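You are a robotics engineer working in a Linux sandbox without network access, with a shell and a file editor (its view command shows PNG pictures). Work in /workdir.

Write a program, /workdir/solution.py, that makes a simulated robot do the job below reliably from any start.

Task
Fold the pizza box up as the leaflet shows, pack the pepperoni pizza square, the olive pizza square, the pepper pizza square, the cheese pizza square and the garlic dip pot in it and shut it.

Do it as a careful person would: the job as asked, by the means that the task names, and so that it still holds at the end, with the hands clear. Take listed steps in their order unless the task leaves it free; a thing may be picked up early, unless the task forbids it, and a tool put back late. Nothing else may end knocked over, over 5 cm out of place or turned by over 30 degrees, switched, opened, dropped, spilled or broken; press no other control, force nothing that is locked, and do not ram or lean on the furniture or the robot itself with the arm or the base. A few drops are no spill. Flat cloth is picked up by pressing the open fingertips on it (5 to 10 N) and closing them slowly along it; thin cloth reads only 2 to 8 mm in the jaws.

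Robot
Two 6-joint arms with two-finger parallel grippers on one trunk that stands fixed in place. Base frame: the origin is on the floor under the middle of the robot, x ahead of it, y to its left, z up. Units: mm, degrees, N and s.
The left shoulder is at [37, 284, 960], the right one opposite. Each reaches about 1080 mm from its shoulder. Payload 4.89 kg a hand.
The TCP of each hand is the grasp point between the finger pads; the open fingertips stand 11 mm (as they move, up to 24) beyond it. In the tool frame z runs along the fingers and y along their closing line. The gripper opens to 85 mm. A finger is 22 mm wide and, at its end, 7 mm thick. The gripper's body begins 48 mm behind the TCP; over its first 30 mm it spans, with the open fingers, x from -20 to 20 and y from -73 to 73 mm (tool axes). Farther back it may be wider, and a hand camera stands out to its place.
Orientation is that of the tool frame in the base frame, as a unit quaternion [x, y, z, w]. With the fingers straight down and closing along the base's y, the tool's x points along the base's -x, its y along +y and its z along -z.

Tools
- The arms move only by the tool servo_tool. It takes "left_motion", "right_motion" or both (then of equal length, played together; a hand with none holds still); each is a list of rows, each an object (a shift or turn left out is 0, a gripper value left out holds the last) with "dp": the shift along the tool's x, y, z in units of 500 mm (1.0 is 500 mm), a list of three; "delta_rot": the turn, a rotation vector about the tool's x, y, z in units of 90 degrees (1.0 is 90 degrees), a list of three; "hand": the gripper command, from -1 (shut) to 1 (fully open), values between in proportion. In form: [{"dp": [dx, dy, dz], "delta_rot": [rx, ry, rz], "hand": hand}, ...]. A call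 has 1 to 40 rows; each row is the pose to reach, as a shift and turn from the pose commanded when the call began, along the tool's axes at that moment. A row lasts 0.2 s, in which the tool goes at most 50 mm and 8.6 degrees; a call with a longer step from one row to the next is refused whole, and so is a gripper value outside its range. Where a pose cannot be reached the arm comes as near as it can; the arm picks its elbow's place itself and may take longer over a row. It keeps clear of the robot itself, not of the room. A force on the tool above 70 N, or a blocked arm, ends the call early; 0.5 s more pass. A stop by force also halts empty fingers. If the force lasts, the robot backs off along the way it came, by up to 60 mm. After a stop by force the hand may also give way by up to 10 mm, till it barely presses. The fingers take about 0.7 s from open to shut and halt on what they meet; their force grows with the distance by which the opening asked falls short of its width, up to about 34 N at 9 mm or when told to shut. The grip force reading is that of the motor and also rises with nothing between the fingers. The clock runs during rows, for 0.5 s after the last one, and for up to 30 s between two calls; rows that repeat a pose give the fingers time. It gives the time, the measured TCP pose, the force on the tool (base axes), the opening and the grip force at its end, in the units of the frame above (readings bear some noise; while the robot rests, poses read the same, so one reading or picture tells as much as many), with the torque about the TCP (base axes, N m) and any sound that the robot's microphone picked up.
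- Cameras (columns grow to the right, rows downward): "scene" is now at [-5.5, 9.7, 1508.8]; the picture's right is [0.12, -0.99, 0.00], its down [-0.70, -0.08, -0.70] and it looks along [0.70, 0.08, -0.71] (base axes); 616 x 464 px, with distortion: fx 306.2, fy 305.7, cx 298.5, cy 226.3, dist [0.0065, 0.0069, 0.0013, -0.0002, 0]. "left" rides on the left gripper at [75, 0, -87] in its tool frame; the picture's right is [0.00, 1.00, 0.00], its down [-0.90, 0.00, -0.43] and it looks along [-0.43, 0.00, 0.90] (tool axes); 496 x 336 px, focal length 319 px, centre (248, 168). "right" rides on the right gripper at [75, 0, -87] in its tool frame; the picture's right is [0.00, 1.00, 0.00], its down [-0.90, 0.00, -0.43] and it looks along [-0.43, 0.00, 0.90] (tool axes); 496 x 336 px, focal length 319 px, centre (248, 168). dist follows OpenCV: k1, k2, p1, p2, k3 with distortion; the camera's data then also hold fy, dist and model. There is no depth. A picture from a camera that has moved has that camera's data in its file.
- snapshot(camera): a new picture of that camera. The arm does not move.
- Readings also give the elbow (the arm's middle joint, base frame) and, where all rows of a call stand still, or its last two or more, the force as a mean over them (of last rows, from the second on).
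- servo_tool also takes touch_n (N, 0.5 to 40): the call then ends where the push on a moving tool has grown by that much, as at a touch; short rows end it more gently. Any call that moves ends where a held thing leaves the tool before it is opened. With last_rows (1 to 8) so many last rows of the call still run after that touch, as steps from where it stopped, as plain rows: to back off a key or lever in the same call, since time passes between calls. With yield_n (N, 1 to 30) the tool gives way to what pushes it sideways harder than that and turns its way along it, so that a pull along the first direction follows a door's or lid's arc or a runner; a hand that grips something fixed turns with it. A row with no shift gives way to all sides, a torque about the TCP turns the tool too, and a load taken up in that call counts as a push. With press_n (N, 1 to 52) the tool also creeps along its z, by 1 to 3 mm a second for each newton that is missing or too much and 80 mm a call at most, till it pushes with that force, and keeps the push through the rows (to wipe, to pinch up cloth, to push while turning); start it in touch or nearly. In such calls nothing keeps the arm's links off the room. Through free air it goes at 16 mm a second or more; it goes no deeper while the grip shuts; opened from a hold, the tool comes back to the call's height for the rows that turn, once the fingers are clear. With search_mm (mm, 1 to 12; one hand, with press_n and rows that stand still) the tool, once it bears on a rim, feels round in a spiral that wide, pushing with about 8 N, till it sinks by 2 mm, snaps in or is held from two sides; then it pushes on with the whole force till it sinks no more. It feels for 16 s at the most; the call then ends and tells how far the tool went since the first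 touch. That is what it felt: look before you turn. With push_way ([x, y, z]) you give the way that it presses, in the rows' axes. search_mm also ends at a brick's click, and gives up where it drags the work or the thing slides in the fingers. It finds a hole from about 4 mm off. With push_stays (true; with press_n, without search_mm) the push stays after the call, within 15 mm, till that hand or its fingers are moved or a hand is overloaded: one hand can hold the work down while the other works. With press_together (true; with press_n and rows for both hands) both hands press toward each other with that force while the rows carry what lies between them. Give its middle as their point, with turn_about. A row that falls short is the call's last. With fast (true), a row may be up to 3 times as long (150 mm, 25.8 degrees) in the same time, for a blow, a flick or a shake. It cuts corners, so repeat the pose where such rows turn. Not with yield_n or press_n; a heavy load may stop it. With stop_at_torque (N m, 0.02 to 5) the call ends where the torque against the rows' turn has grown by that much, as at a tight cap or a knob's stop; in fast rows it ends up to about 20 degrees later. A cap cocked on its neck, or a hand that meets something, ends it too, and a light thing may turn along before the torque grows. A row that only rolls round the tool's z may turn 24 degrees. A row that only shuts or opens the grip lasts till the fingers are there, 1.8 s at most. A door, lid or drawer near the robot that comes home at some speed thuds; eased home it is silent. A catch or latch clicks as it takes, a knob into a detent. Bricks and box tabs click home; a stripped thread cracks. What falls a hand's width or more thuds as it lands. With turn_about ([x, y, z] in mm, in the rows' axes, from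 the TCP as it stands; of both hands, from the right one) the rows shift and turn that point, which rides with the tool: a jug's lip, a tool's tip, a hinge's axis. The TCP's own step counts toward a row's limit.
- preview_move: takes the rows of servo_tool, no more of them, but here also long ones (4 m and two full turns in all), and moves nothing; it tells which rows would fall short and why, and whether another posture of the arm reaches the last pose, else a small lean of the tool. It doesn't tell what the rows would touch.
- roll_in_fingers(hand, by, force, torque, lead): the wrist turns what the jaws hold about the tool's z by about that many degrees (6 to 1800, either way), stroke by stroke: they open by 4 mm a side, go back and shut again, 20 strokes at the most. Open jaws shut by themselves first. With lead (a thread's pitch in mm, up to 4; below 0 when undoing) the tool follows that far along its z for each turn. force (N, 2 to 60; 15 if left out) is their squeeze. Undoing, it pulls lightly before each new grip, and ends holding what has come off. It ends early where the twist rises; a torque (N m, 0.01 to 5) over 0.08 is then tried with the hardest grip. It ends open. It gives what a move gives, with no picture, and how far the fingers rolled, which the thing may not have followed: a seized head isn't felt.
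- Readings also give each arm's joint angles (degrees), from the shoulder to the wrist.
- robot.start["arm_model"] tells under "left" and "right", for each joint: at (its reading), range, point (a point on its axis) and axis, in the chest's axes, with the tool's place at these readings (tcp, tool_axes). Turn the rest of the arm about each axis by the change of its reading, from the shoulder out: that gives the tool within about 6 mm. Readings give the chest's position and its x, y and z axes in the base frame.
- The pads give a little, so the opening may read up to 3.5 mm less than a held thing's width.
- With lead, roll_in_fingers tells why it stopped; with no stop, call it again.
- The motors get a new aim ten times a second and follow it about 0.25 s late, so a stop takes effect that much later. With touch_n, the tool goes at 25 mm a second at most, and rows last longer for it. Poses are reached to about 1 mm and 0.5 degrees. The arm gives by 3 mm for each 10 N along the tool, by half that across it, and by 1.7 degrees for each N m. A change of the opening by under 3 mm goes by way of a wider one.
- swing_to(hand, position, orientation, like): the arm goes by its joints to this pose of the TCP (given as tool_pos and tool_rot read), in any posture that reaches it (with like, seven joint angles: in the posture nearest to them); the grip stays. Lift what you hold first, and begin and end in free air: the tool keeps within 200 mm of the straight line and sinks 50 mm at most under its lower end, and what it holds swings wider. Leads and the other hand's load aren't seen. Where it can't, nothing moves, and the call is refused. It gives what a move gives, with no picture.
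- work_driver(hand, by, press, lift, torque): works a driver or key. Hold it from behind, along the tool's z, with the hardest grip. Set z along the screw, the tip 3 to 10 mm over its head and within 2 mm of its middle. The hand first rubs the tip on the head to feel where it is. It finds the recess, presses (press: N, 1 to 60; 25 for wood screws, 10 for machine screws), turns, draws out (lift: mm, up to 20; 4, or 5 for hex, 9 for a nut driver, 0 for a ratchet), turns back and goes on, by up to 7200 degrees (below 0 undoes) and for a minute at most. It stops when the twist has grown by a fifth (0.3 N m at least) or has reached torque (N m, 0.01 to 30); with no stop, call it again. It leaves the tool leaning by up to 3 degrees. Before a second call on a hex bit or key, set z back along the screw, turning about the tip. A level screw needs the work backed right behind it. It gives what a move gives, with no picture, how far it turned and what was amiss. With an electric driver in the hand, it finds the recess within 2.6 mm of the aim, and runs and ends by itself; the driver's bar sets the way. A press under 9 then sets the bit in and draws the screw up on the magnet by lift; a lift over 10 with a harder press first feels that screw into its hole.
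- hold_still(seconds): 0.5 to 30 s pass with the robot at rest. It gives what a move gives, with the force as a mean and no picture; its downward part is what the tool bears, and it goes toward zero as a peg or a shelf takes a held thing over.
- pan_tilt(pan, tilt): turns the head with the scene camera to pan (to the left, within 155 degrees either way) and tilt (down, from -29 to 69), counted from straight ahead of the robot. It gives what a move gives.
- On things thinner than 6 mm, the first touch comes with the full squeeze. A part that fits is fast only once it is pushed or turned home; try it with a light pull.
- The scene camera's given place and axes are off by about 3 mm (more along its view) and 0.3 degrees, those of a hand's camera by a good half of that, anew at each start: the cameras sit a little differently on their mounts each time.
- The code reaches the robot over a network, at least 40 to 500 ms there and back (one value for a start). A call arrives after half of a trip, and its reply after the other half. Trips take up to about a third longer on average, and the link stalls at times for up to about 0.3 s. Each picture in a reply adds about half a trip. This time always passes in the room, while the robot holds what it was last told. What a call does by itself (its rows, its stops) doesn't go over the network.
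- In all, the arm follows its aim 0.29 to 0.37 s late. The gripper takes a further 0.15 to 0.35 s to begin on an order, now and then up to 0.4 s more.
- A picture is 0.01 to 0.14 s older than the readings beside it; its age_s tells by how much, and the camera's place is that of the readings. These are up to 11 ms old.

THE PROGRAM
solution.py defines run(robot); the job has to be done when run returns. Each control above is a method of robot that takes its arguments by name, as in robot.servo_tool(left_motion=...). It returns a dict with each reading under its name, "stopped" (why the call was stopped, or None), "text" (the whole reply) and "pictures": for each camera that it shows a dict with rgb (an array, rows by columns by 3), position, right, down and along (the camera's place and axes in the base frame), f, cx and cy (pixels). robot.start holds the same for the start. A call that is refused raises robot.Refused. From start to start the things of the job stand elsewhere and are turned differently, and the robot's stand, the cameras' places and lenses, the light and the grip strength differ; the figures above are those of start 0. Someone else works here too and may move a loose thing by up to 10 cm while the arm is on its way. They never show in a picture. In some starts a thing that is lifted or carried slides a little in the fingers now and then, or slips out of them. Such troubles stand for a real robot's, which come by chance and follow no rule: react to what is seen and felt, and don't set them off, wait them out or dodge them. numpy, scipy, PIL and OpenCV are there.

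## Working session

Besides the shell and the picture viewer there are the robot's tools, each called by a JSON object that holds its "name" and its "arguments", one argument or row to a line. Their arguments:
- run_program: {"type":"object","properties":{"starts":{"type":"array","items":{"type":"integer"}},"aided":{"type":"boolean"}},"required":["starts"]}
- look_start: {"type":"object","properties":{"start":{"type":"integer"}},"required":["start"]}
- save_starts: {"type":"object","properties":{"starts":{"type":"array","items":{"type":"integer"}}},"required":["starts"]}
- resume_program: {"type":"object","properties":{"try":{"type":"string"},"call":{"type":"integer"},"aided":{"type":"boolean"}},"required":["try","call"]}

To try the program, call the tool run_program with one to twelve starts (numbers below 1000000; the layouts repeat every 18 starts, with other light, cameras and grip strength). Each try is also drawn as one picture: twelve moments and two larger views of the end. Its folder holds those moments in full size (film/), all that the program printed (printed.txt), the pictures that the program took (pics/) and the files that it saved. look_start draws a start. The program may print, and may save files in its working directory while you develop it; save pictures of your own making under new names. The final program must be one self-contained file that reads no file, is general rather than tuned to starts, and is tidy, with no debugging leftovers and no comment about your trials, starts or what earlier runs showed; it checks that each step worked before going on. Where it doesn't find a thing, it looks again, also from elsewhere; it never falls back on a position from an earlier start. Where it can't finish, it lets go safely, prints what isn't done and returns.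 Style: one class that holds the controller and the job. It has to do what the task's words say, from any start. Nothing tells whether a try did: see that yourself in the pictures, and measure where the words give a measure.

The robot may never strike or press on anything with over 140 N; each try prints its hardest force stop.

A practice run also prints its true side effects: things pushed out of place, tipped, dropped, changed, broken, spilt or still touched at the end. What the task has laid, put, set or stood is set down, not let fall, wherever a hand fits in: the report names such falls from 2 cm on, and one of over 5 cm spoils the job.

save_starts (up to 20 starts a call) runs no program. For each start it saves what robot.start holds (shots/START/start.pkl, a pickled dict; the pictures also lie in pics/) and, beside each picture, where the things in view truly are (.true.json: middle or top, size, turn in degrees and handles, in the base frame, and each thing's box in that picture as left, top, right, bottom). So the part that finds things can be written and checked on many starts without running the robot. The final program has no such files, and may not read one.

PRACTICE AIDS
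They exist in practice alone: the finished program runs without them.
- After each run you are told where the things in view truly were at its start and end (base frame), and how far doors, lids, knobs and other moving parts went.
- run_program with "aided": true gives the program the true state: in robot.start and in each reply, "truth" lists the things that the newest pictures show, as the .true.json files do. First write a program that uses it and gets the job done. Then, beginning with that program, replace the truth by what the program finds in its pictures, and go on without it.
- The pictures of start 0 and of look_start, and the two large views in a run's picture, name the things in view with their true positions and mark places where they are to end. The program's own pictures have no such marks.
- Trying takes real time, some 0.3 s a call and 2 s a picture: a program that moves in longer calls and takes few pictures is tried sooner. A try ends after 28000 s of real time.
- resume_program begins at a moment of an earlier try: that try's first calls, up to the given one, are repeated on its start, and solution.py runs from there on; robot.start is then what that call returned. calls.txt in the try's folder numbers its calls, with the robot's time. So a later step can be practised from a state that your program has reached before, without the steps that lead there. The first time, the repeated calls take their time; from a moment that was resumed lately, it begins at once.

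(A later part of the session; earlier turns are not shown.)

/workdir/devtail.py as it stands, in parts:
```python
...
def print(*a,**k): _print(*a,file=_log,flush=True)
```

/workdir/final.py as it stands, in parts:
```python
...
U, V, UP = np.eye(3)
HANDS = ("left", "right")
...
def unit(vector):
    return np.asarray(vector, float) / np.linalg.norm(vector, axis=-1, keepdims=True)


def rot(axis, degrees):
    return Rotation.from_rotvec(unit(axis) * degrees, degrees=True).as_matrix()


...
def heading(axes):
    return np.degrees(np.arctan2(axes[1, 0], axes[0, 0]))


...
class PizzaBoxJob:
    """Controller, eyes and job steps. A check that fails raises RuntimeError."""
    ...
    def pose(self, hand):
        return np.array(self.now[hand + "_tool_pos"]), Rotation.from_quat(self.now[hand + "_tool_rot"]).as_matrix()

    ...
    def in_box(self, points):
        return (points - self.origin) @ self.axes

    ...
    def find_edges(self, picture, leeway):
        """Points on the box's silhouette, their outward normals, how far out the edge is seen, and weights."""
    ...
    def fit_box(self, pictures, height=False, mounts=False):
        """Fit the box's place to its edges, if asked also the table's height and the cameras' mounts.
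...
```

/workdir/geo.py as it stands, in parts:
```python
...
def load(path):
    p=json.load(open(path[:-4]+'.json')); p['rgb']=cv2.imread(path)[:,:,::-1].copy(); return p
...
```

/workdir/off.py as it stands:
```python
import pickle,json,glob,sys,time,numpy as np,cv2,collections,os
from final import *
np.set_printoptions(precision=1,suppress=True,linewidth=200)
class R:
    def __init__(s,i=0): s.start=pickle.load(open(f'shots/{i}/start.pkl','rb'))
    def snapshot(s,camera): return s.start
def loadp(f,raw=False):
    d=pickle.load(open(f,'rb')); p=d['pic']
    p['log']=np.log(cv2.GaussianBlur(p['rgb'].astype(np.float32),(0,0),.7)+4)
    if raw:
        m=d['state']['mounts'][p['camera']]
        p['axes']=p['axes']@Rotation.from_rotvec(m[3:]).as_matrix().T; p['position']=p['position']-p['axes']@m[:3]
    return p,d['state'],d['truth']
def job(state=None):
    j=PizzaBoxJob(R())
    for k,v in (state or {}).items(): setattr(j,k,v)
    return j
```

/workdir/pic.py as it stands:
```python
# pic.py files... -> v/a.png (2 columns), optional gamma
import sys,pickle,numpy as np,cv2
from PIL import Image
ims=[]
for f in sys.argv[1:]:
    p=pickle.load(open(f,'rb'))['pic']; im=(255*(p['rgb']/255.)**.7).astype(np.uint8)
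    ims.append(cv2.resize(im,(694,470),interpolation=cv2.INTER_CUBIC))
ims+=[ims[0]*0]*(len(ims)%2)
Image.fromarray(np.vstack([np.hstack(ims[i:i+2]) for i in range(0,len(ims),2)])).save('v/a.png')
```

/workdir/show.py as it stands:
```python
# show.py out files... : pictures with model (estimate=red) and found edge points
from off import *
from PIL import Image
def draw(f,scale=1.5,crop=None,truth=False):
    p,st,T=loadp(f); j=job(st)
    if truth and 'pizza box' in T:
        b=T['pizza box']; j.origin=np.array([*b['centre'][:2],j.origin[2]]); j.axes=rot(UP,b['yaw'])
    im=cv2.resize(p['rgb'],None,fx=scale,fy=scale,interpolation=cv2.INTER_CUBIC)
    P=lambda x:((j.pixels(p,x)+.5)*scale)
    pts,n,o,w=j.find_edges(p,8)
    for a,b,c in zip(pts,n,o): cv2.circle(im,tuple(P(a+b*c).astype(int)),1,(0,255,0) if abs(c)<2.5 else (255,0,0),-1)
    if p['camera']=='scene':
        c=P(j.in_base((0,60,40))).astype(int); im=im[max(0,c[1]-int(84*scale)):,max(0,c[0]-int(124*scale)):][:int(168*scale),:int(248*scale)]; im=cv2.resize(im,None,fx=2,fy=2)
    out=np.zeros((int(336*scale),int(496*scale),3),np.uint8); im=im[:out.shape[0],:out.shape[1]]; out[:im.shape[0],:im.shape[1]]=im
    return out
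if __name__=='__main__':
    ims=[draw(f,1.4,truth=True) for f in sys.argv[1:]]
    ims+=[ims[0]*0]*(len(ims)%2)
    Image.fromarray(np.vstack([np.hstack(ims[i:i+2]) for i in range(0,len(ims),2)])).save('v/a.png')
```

```bash
cd /workdir; ls runs | tail -30; python3 pic.py runs/040_start40/p208_right.pkl runs/040_start40/p226_right.pkl runs/040_start40/p318_right.pkl runs/040_start40/p317_scene.pkl; grep -n "FIT" runs/040_start40/log.txt | tail -20
```

```text
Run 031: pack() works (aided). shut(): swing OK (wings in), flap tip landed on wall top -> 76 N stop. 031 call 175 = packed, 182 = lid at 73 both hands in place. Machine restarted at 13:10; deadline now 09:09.
Run 033: tuck() WORKS (horn to -85, left press_n 18, horn eases back); lid stays shut (L 94, BW 87.5). Whole aided pipeline OK, ~490 sim s (~20 real min). "simulator could not run" -> just retry.
Plan: drag blank (2 hands) to 118 mm from table edge (near side overhangs), yaw=table yaw, 35 mm from tray; after step 7 relocate by gripping front wall if far wing out of reach. j7 limit: camera may not point along arm plane outward (+-5 deg).
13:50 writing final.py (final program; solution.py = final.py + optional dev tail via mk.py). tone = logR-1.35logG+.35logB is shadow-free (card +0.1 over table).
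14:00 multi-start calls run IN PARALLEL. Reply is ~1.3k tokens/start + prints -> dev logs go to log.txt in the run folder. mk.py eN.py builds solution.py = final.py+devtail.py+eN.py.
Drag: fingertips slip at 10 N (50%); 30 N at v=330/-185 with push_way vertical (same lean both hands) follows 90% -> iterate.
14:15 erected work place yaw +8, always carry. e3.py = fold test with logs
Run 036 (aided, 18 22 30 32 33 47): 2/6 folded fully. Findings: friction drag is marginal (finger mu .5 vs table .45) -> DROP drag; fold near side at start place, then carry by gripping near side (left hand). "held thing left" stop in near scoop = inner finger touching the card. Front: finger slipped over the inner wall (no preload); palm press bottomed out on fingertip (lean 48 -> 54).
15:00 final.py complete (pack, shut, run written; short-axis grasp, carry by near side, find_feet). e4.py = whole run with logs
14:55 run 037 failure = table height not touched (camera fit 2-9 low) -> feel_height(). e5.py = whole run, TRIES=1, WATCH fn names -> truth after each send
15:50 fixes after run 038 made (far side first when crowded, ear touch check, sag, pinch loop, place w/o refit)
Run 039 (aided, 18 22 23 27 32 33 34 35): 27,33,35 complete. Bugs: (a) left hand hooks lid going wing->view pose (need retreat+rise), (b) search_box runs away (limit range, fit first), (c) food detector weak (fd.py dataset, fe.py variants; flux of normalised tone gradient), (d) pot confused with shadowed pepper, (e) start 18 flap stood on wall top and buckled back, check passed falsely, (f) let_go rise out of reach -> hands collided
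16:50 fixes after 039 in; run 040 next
036_start47
037_start18
037_start22
037_start33
037_start35
037_start38
037_start46
038_start18
038_start22
038_start33
038_start35
038_start38
038_start46
039_start18
039_start22
039_start23
039_start27
039_start32
039_start33
039_start34
039_start35
040_start36
040_start40
040_start41
040_start48
040_start49
040_start50
040_start52
040_start53
041_start52
162:   FIT sl  q=9.9 [659.8 204.1 740.2] 7.9 err[-0.3 -0.9  0.2 -0.1] BW=29 FW=89 IW=94 LBE=90 LFE=90 LS=89 L=15 RBE=90 RFE=90 RS=89 WT=85
178:   FIT sl  q=12.5 [659.6 206.4 740.2] 9.3 err[-0.5 -0.5  0.2 -0.7] BW=33 FW=89 IW=94 LBE=90 LFE=90 LS=89 L=17 RBE=90 RFE=90 RS=89 WT=85
194:   FIT sl  q=13.1 [661.1 206.1 740.2] 7.1 err[-1.  -0.8  0.2 -0.9] BW=28 FW=89 IW=95 LBE=90 LFE=90 LS=89 L=16 RBE=90 RFE=90 RS=89 WT=84
206:   FIT sr  q=16.1 [659.5 201.3 740.2] 7.9 err[-1.  -3.6  0.2 -0.1] BW=31 FW=89 IW=95 LBE=90 LFE=90 LLW=95 LS=89 LF=61 RBE=90 RFE=90 RS=89 WT=84
223:   FIT sr  q=10.0 [660.9 201.2 740.2] 7.9 err[-0.6 -3.8  0.2 -0.1] FW=89 IW=95 LBE=90 LLW=95 LS=89 LF=61 RBE=90 RS=89 WT=84
229:   FIT sr  q=9.1 [660.9 201.  740.2] 7.9 err[-0.7 -3.9  0.2 -0.1] FW=89 IW=95 LBE=90 LLW=95 LS=89 LF=61 RBE=90 RS=89 WT=84
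246:   FIT sr  q=6.8 [661.4 197.1 740.2] 7.8 err[-0.7 -7.9  0.2 -0.2] FW=89 IW=95 LBE=90 LLW=95 LS=89 LF=61 RBE=90 RS=89 WT=84
252:   FIT sr  q=7.9 [661.5 197.2 740.2] 7.8 err[-0.6 -7.8  0.2 -0.2] FW=89 IW=95 LBE=90 LLW=95 LS=89 LF=61 RBE=90 RS=89 WT=84
269:   FIT sr  q=6.7 [663.4 196.6 740.2] 8.4 err[-0.7 -7.3  0.2  0.4] FW=89 IW=95 LBE=90 LLW=95 LS=89 LF=60 RBE=90 RS=89 WT=84
275:   FIT sr  q=7.1 [663.3 196.6 740.2] 8.3 err[-0.7 -7.4  0.2  0.3] FW=89 IW=95 LBE=90 LLW=95 LS=89 LF=60 RBE=90 RS=89 WT=84
292:   FIT sr  q=6.5 [661.8 196.8 740.2] 8.1 err[-0.2 -7.3  0.2  0.1] FW=89 IW=95 LBE=90 LLW=95 LS=89 LF=60 RBE=90 RS=89 WT=84
298:   FIT sr  q=6.6 [661.8 196.3 740.2] 8.1 err[-0.3 -7.7  0.2  0.1] FW=89 IW=95 LBE=90 LLW=95 LS=89 LF=60 RBE=90 RS=89 WT=84
315:   FIT sr  q=6.8 [661.8 196.9 740.2] 8.2 err[-0.2 -7.2  0.2  0.2] FW=89 IW=95 LBE=90 LLW=95 LS=89 LF=60 RBE=90 RS=89 WT=84
321:   FIT sl  q=23.9 [660.7 203.1 740.2] 7.6 err[-0.4 -0.9  0.2 -0.4] IW=95 LBE=90 LLW=95 LS=89 L=16 RBE=90 RLW=96 RS=89 WT=84
352:   FIT sl  q=1.2 [666.4 190.1 740.2] 26.9 err[ -2.  -15.8   0.2  18.9] BW=87 LBE=89 LLW=94 LS=89 L=89 LF=89 RBE=89 RLW=96 WT=84
354:   FIT sl  q=1.5 [664.  189.9 740.2] 28.7 err[ -4.6 -14.7   0.2  20.7] BW=87 IW=95 LLW=94 LS=89 L=89 LF=89 RLW=96 RS=89 WT=84
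356:   FIT sl  q=1.2 [673.  187.4 740.2] 28.8 err[  2.  -21.2   0.2  20.8] BW=87 IW=95 LLW=94 LS=89 L=89 LF=89 RLW=96 RS=89 WT=84
358:   FIT sl  q=1.0 [672.6 192.5 740.2] 27.8 err[  4.4 -16.5   0.2  19.8] BW=87 IW=95 LLW=94 LS=89 L=89 LF=89 RLW=96 RS=89 WT=84
364:   FIT sl  q=1.6 [666.1 188.8 740.2] 29.2 err[ -3.4 -16.6   0.2  21.2] BW=87 LBE=89 LLW=94 LS=89 L=89 LF=89 RLW=96 RS=89 WT=84
367:   FIT sl  q=2.2 [664.9 188.7 740.2] 25.9 err[ -3.6 -16.4   0.2  17.9] BW=87 IW=95 LLW=94 LS=89 L=89 LF=89 RLW=96 RS=89 WT=84
```

View /workdir/v/a.png

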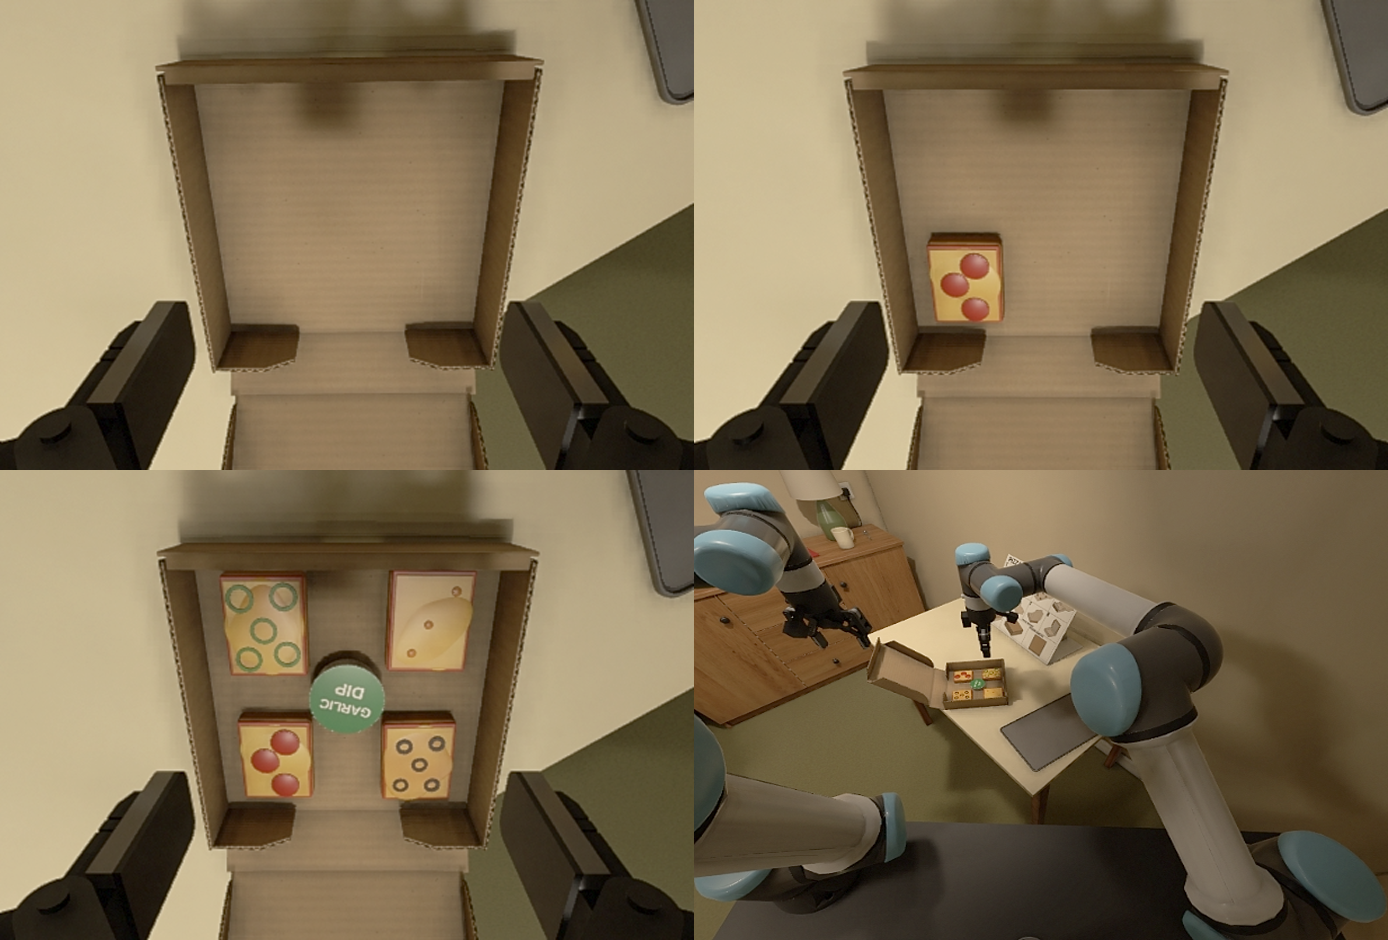

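```bash
cd /workdir && cat > b1.py <<'E'
from off import *
import re
# dataset: pairs (scene, hand) with bent back, before shut
D=[]
for d in sorted(glob.glob('runs/039_*')+glob.glob('runs/040_*')):
    fs=sorted(glob.glob(d+'/p*_*.pkl'))
    for a,b in zip(fs,fs[1:]):
        na,nb=[int(re.search(r'p(\d+)_',os.path.basename(x)).group(1)) for x in(a,b)]
        if 'scene' in a and 'scene' not in b and nb==na+1:
            x=pickle.load(open(b,'rb'))
            st=x['state']; T=x['truth']
            if st['bent']['back']!=31 or 'pizza box' not in T: continue
            L=[v['now'] for k,v in T.items() if 'now' in v and k.endswith(' lid')]
            if L and L[0]>40: continue
            p=x['pic']; c=np.array([*T['pizza box']['centre'][:2],740]); 
            if p['along']@unit(c-p['position'])<.95 or np.linalg.norm(c-p['position'])>480: continue
            D.append((a,b))
pickle.dump(D,open('b1.pkl','wb')); print(len(D),collections.Counter((b.split('/')[1],b[-8:-4]) for a,b in D))
x=pickle.load(open(D[0][1],'rb')); print(x['truth'].keys()); print(x['truth']['pizza box'])
E
python3 b1.py
```

```text
241 Counter({('040_start50', 'left'): 20, ('039_start35', 'left'): 18, ('039_start18', 'ight'): 14, ('039_start34', 'left'): 14, ('039_start27', 'left'): 13, ('039_start27', 'ight'): 13, ('039_start33', 'ight'): 13, ('039_start35', 'ight'): 13, ('040_start48', 'ight'): 11, ('039_start34', 'ight'): 10, ('040_start40', 'ight'): 10, ('040_start49', 'ight'): 10, ('040_start53', 'ight'): 10, ('040_start41', 'left'): 9, ('039_start22', 'left'): 8, ('039_start23', 'left'): 8, ('039_start18', 'left'): 7, ('040_start48', 'left'): 7, ('039_start32', 'left'): 6, ('039_start33', 'left'): 6, ('040_start40', 'left'): 6, ('040_start49', 'left'): 6, ('040_start53', 'left'): 6, ('039_start32',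 'ight'): 3})
dict_keys(['pizza box', 'pepperoni pizza square', 'pizza box inside', 'olive pizza square', 'pepper pizza square', 'cheese pizza square', 'garlic dip pot', 'pizza box lid', 'pizza box wall top', 'pizza box right back ear', 'pizza box left back ear', 'pizza box right side', 'pizza box left side', 'pizza box back wall', 'pizza box inner wall', 'pizza box right lid wing'])
{'name': 'pizza box', 'centre': [695.0, 196.0, 741.0], 'size': [193.0, 203.0, 3.0], 'yaw': -1.0, 'tilt': 0, 'foot_top_z': [740.0, 743.0]}
```

```bash
cd /workdir && cat > b2.py <<'E'
from off import *
import sys
D=pickle.load(open('b1.pkl','rb'))[::2]
rng=np.random.default_rng(0)
feet=PizzaBoxJob.find_feet; edges=PizzaBoxJob.find_edges
def both(s,p,l): return [np.concatenate(x) for x in zip(feet(s,p,l),edges(s,p,l))]
res=collections.defaultdict(list)
for a,b in D:
    pa,_,_=loadp(a); pb,st,T=loadp(b); B=T['pizza box']
    off=rng.normal(size=3)*(4,4,1)
    for name,f in (('feet',feet),('edges',edges),('both',both)):
        j=job(pickle.loads(pickle.dumps(st))); j.now=dict(j.now)
        for h in HANDS: j.now[h+'_tool_pos']=list(j.aim[h][0]); j.now[h+'_tool_rot']=list(Rotation.from_matrix(j.aim[h][1]).as_quat())
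        j.bent['side',1]=j.bent['side',-1]=89
        j.origin=np.array([B['centre'][0]+off[0],B['centre'][1]+off[1],j.origin[2]]); j.axes=rot(UP,B['yaw']+off[2])
        j.find_feet=lambda p,l,f=f,j=j:f(j,p,l)
        q=j.fit_box([dict(pa),dict(pb)])
        e=j.axes.T@(j.origin-[*B['centre'][:2],740])
        res[b.split('/')[1],pb['camera'],name].append([e[0],e[1],heading(j.axes)-B['yaw'],q])
for k in sorted({k[:2] for k in res},key=lambda k:k[::-1]):
    print(*k,*[f"| {n} {np.mean(res[(*k,n)],0)[:3]} max{np.abs(res[(*k,n)]).max(0)[:2]} q{np.min(res[(*k,n)],0)[3]:.0f}" for n in('feet','edges','both')])
E
time python3 b2.py
```

```text
039_start18 left | feet [1.2 0.9 0.2] max[1.7 3.3] q18 | edges [0.3 0.5 0.2] max[0.9 1. ] q23 | both [0.9 0.3 0.2] max[1.3 0.7] q35
039_start22 left | feet [1.4 0.9 0. ] max[4.8 1.7] q7 | edges [ 1.2  1.8 -0.5] max[7.7 2.6] q1 | both [ 1.3  1.5 -0.3] max[5.  2.1] q23
039_start23 left | feet [-0.9  0.6 -0.1] max[2.  0.8] q8 | edges [-1.9  1.4 -0.2] max[2.2 1.7] q12 | both [-1.   1.1 -0.1] max[2.  1.4] q32
039_start27 left | feet [ 2.9  0.4 -0.3] max[8.7 2.6] q2 | edges [ 1.5 -0.2 -0.5] max[3.8 7.6] q6 | both [ 2.9 -0.4 -0.5] max[8.7 7.6] q14
039_start32 left | feet [0.4 0.9 0.3] max[0.5 3. ] q15 | edges [0.7 0.2 0.3] max[0.8 0.7] q29 | both [0.5 0.2 0.2] max[0.6 0.7] q43
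039_start33 left | feet [ 0.6  1.2 -0.3] max[0.9 2.9] q9 | edges [ 0.2  0.9 -0.2] max[0.8 1.2] q20 | both [ 0.5  0.8 -0.3] max[0.9 1.2] q39
039_start34 left | feet [ 2.  -0.2 -0.3] max[8.4 2.7] q2 | edges [ 0.2 -1.2 -0.6] max[3.2 7.9] q5 | both [ 2.  -1.3 -0.6] max[8.2 8. ] q15
039_start35 left | feet [ 2.4  0.1 -0.1] max[9.2 3.4] q3 | edges [ 0.7 -0.5 -0.2] max[5.3 8.2] q3 | both [ 1.7 -0.5  0.3] max[6.4 6.6] q3
040_start40 left | feet [-0.2 -1.  -0.2] max[1.  1.3] q10 | edges [-0.7 -0.9 -0.1] max[1.8 1. ] q21 | both [-0.4 -1.  -0.2] max[1.3 1.1] q35
040_start41 left | feet [0.1 0.8 0. ] max[0.8 2. ] q12 | edges [-0.5 -0.5  0.1] max[0.9 0.9] q24 | both [-0.2 -0.5 -0. ] max[0.6 0.9] q37
040_start48 left | feet [ 0.3  2.3 -0. ] max[0.6 3.3] q15 | edges [-1.   1.9  0.2] max[1.2 2. ] q27 | both [0.1 1.8 0.1] max[0.5 1.8] q38
040_start49 left | feet [ 0.5  1.6 -0.1] max[2.2 2.1] q16 | edges [-0.4  2.  -0.2] max[0.7 2.2] q24 | both [-0.3  1.9 -0.1] max[0.8 2.2] q37
040_start50 left | feet [1.3 0.8 0. ] max[2.1 1.1] q15 | edges [0.8 1.2 0.1] max[1.4 1.5] q20 | both [1.1 1.  0.1] max[1.8 1.4] q37
040_start53 left | feet [ 0.8  4.4 -0.8] max[ 0.9 11.3] q15 | edges [ 0.4  0.6 -0.4] max[0.6 0.9] q21 | both [ 0.5  0.7 -0.5] max[0.7 1.1] q37
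039_start18 right | feet [0.6 1.7 0.2] max[1.5 2.6] q3 | edges [-0.5 -0.3  0.2] max[0.8 1.2] q6 | both [0.1 0.2 0.1] max[0.5 1. ] q11
039_start27 right | feet [ 0.7  0.8 -0.2] max[2.4 9.2] q0 | edges [ 0.  -1.1 -0.2] max[1.3 2.8] q4 | both [ 0.4 -1.1 -0.4] max[0.9 2.6] q5
039_start32 right | feet [-0.6  1.8 -0.6] max[0.6 1.8] q20 | edges [-1.1 -0.6 -0.9] max[1.1 0.6] q42 | both [-0.7 -0.1 -0.6] max[0.7 0.1] q64
039_start33 right | feet [ 0.1  0.8 -0.2] max[0.6 9.7] q3 | edges [-0.3 -0.9 -0. ] max[0.7 1.1] q8 | both [ 0.2 -0.9 -0.2] max[0.5 1.2] q11
039_start34 right | feet [-0.1  2.  -0.8] max[0.6 3.6] q2 | edges [-0.7 -1.9 -0.5] max[1.4 4.2] q3 | both [-0.4 -1.6 -0.7] max[1.  4.5] q6
039_start35 right | feet [0.  1.1 0.1] max[1.7 2.1] q3 | edges [ 0.1 -1.2  0. ] max[0.5 2.4] q7 | both [ 0.3 -0.8 -0.1] max[0.7 2.3] q12
040_start40 right | feet [-0.5 -6.7  0.1] max[0.7 7.6] q6 | edges [-0.8 -1.4  0.2] max[1.  2.9] q25 | both [-0.6 -1.9  0.2] max[0.8 3. ] q29
040_start48 right | feet [ 0.  -5.8 -0.2] max[0.4 7. ] q10 | edges [-0.7 -0.6  0. ] max[1.7 1.5] q15 | both [ 0.1 -1.1 -0.1] max[0.5 2.3] q26
040_start49 right | feet [-3.6 -0.8  0.4] max[16.9  2.4] q9 | edges [-0.4 -0.7  0.3] max[0.9 1.7] q11 | both [-3.9 -0.4  0. ] max[18.3  1.1] q10
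040_start53 right | feet [-0.6 -0.3 -0.4] max[0.8 1.5] q7 | edges [-1.5 -2.  -0.4] max[1.6 3.3] q15 | both [-1.1 -1.1 -0.5] max[1.3 2.5] q24
real	0m14.624s
user	0m13.932s
sys	0m0.277s
```

```bash
cd /workdir && cat > b3.py <<'E'
from off import *
import sys
D=pickle.load(open('b1.pkl','rb'))
rng=np.random.default_rng(0)
edges=PizzaBoxJob.find_edges
E=[]
for a,b in D:
    pa,_,_=loadp(a); pb,st,T=loadp(b); B=T['pizza box']
    off=rng.normal(size=3)*(4,4,1)
    j=job(pickle.loads(pickle.dumps(st))); j.now=dict(j.now)
    j.bent['side',1]=j.bent['side',-1]=89
    j.origin=np.array([B['centre'][0]+off[0],B['centre'][1]+off[1],j.origin[2]]); j.axes=rot(UP,B['yaw']+off[2])
    j.find_feet=j.find_edges
    q=j.fit_box([dict(pa),dict(pb)])
    e=j.axes.T@(j.origin-[*B['centre'][:2],740]); E.append([*e[:2],heading(j.axes)-B['yaw'],q])
    if abs(e[:2]).max()>2.6 or q<5: print(b,e,'%.1f'%(heading(j.axes)-B['yaw']),'q%.0f'%q,off,B['centre'],B['tilt'],np.linalg.norm(st['origin'][:2]-B['centre'][:2]).round())
E=np.array(E); print(E.mean(0),E.std(0))
E
time python3 b3.py
```

```text
runs/039_start22/p179_left.pkl [7.8 0.1 0.4] -1.5 q1 [ 4.  -2.5  1.8] [652.0, 213.0, 749.0] 5 13.0
runs/039_start22/p197_left.pkl [-0.7  2.7  0.4] -0.3 q20 [0.2 8.  0.2] [676.0, 215.0, 741.0] 0 4.0
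runs/039_start22/p211_left.pkl [-1.5  2.6  0.4] -0.1 q20 [-5.1  2.5  0.6] [675.0, 217.0, 741.0] 0 4.0
runs/039_start27/p194_left.pkl [ 3.8 -7.6  0.4] -1.2 q6 [-5.7  1.  -0.6] [703.0, 160.0, 766.0] 11 12.0
runs/039_start27/p315_right.pkl [ 0.3 -2.8  0.4] -1.6 q3 [-2.1 -0.9  1.8] [700.0, 150.0, 741.0] 0 2.0
runs/039_start34/p230_left.pkl [ 3.2 -7.9  0.4] -1.8 q5 [-2.6  2.9 -1.2] [744.0, 165.0, 768.0] 12 16.0
runs/039_start34/p352_right.pkl [-0.3 -3.3  0.4] -0.4 q7 [ 3.8 -0.5  0.4] [746.0, 155.0, 741.0] 0 2.0
runs/039_start34/p370_right.pkl [ 0.1 -4.2  0.4] -1.8 q3 [ 1.2 -6.   0.6] [747.0, 154.0, 741.0] 0 2.0
runs/039_start35/p183_left.pkl [ 2.1 -1.8  0.4] -1.4 q4 [0.9 3.4 1. ] [733.0, 186.0, 750.0] 5 27.0
runs/039_start35/p186_left.pkl [-0.1  0.2  0.4] 0.0 q0 [-5.5  8.   0.9] [733.0, 181.0, 767.0] 11 18.0
runs/039_start35/p346_right.pkl [ 5.4 -0.8  0.4] 0.2 q7 [ 3.1  4.1 -0.1] [743.0, 162.0, 741.0] 0 2.0
runs/040_start40/p249_right.pkl [-1.  -2.9  0.2] -0.0 q35 [-4.2  4.6  1.1] [661.0, 205.0, 741.0] 0 4.0
runs/040_start49/p165_left.pkl [-0.3  2.7  0.5] -0.5 q21 [-4.  -3.1  1.3] [699.0, 17.0, 741.0] 0 2.0
runs/040_start53/p272_right.pkl [-1.3 -3.   0.4] -0.5 q22 [ 1.9  0.6 -0.6] [747.0, 163.0, 741.0] 0 2.0
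runs/040_start53/p277_right.pkl [-1.5 -3.2  0.4] -0.5 q25 [-0.5  1.2 -0.3] [747.0, 163.0, 741.0] 0 1.0
runs/040_start53/p295_right.pkl [-1.5 -2.9  0.4] -0.5 q21 [-1.5  5.  -0.9] [747.0, 163.0, 741.0] 0 1.0
runs/040_start53/p300_right.pkl [-1.3 -3.2  0.4] -0.5 q40 [-1.4 -8.1  0.5] [747.0, 163.0, 741.0] 0 1.0
runs/040_start53/p318_right.pkl [-1.1 -3.   0.4] -0.5 q28 [3.3 2.2 0.9] [747.0, 163.0, 741.0] 0 1.0
[-0.2 -0.1 -0.1 26.3] [ 1.1  1.5  0.4 10.4]
real	0m11.207s
user	0m10.699s
sys	0m0.264s
```

```bash
cd /workdir && cat > b4.py <<'E'
from off import *
D=pickle.load(open('b1.pkl','rb'))
res=collections.defaultdict(list)
for a,b in D[::2]:
  for f in (a,b):
    pb,st,_=loadp(f); T=loadp(b)[2]; B=T['pizza box']
    if B['tilt']: continue
    j=job(pickle.loads(pickle.dumps(st)))
    j.bent['side',1]=j.bent['side',-1]=89
    j.origin=np.array([*B['centre'][:2],j.origin[2]]); j.axes=rot(UP,B['yaw'])
    P,N,O,W=j.find_edges(pb,6)
    if not len(P): continue
    P=j.in_box(P); N=N@j.axes
    for p,n,o in zip(P,N,O):
        k=int(np.argmax(abs(n[:2]))); key=('-+'[int(n[k]>0)]+'uv'[k], 'top' if p[2]>44 else 'foot' if p[2]<4 else 'mid')
        res[pb['camera'],*key].append(o)
for k in sorted(res): print(k,len(res[k]),np.percentile(res[k],[10,50,90]))
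E
python3 b4.py; python3 - <<'E'
import re
s=open('/workdir/show.py').read().replace("p,st,T=loadp(f); j=job(st)","p,st,T=loadp(f); j=job(st)\n    if j.bent['inner']>80: j.bent['side',1]=j.bent['side',-1]=89")
open('/workdir/show.py','w').write(s)
E
python3 show.py runs/040_start53/p300_right.pkl runs/040_start40/p249_right.pkl runs/040_start49/p165_left.pkl runs/039_start34/p370_right.pkl
```

```text
('left', '+u', 'mid') 18 [2.9 4.  5. ]
('left', '+u', 'top') 2406 [-1.9 -0.5  0.8]
('left', '+v', 'mid') 12 [2.7 3.7 4.8]
('left', '+v', 'top') 2 [1.6 2.8 4.1]
('left', '-u', 'mid') 5 [1.2 1.7 4.3]
('left', '-u', 'top') 1790 [-2.8 -1.2  0.4]
('left', '-v', 'mid') 1 [4.1 4.1 4.1]
('left', '-v', 'top') 4977 [-1.9 -1.   0.3]
('right', '+u', 'top') 2002 [-1.8 -1.  -0.1]
('right', '-u', 'top') 1677 [-1.4 -0.1  1. ]
('right', '-v', 'foot') 1031 [-1.1  0.2  1.6]
('right', '-v', 'mid') 1393 [-0.7  1.1  3.1]
('right', '-v', 'top') 1170 [-0.4  2.8  4.2]
('scene', '+u', 'foot') 10 [-1.   1.   3.9]
('scene', '+u', 'mid') 38 [0.6 2.6 4.6]
('scene', '+u', 'top') 4400 [-5.  -2.7 -0.9]
('scene', '+v', 'mid') 528 [-1.7  1.7  4.8]
('scene', '-u', 'foot') 9478 [-3.  -0.9  1.1]
('scene', '-u', 'mid') 70 [-3.3 -1.1  1.2]
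('scene', '-u', 'top') 8 [-3.3 -3.  -2.4]
('scene', '-v', 'foot') 2159 [-0.1  2.1  4.8]
('scene', '-v', 'mid') 1809 [-1.5  1.7  4.4]
('scene', '-v', 'top') 7439 [-3.5 -0.4  2.6]
```

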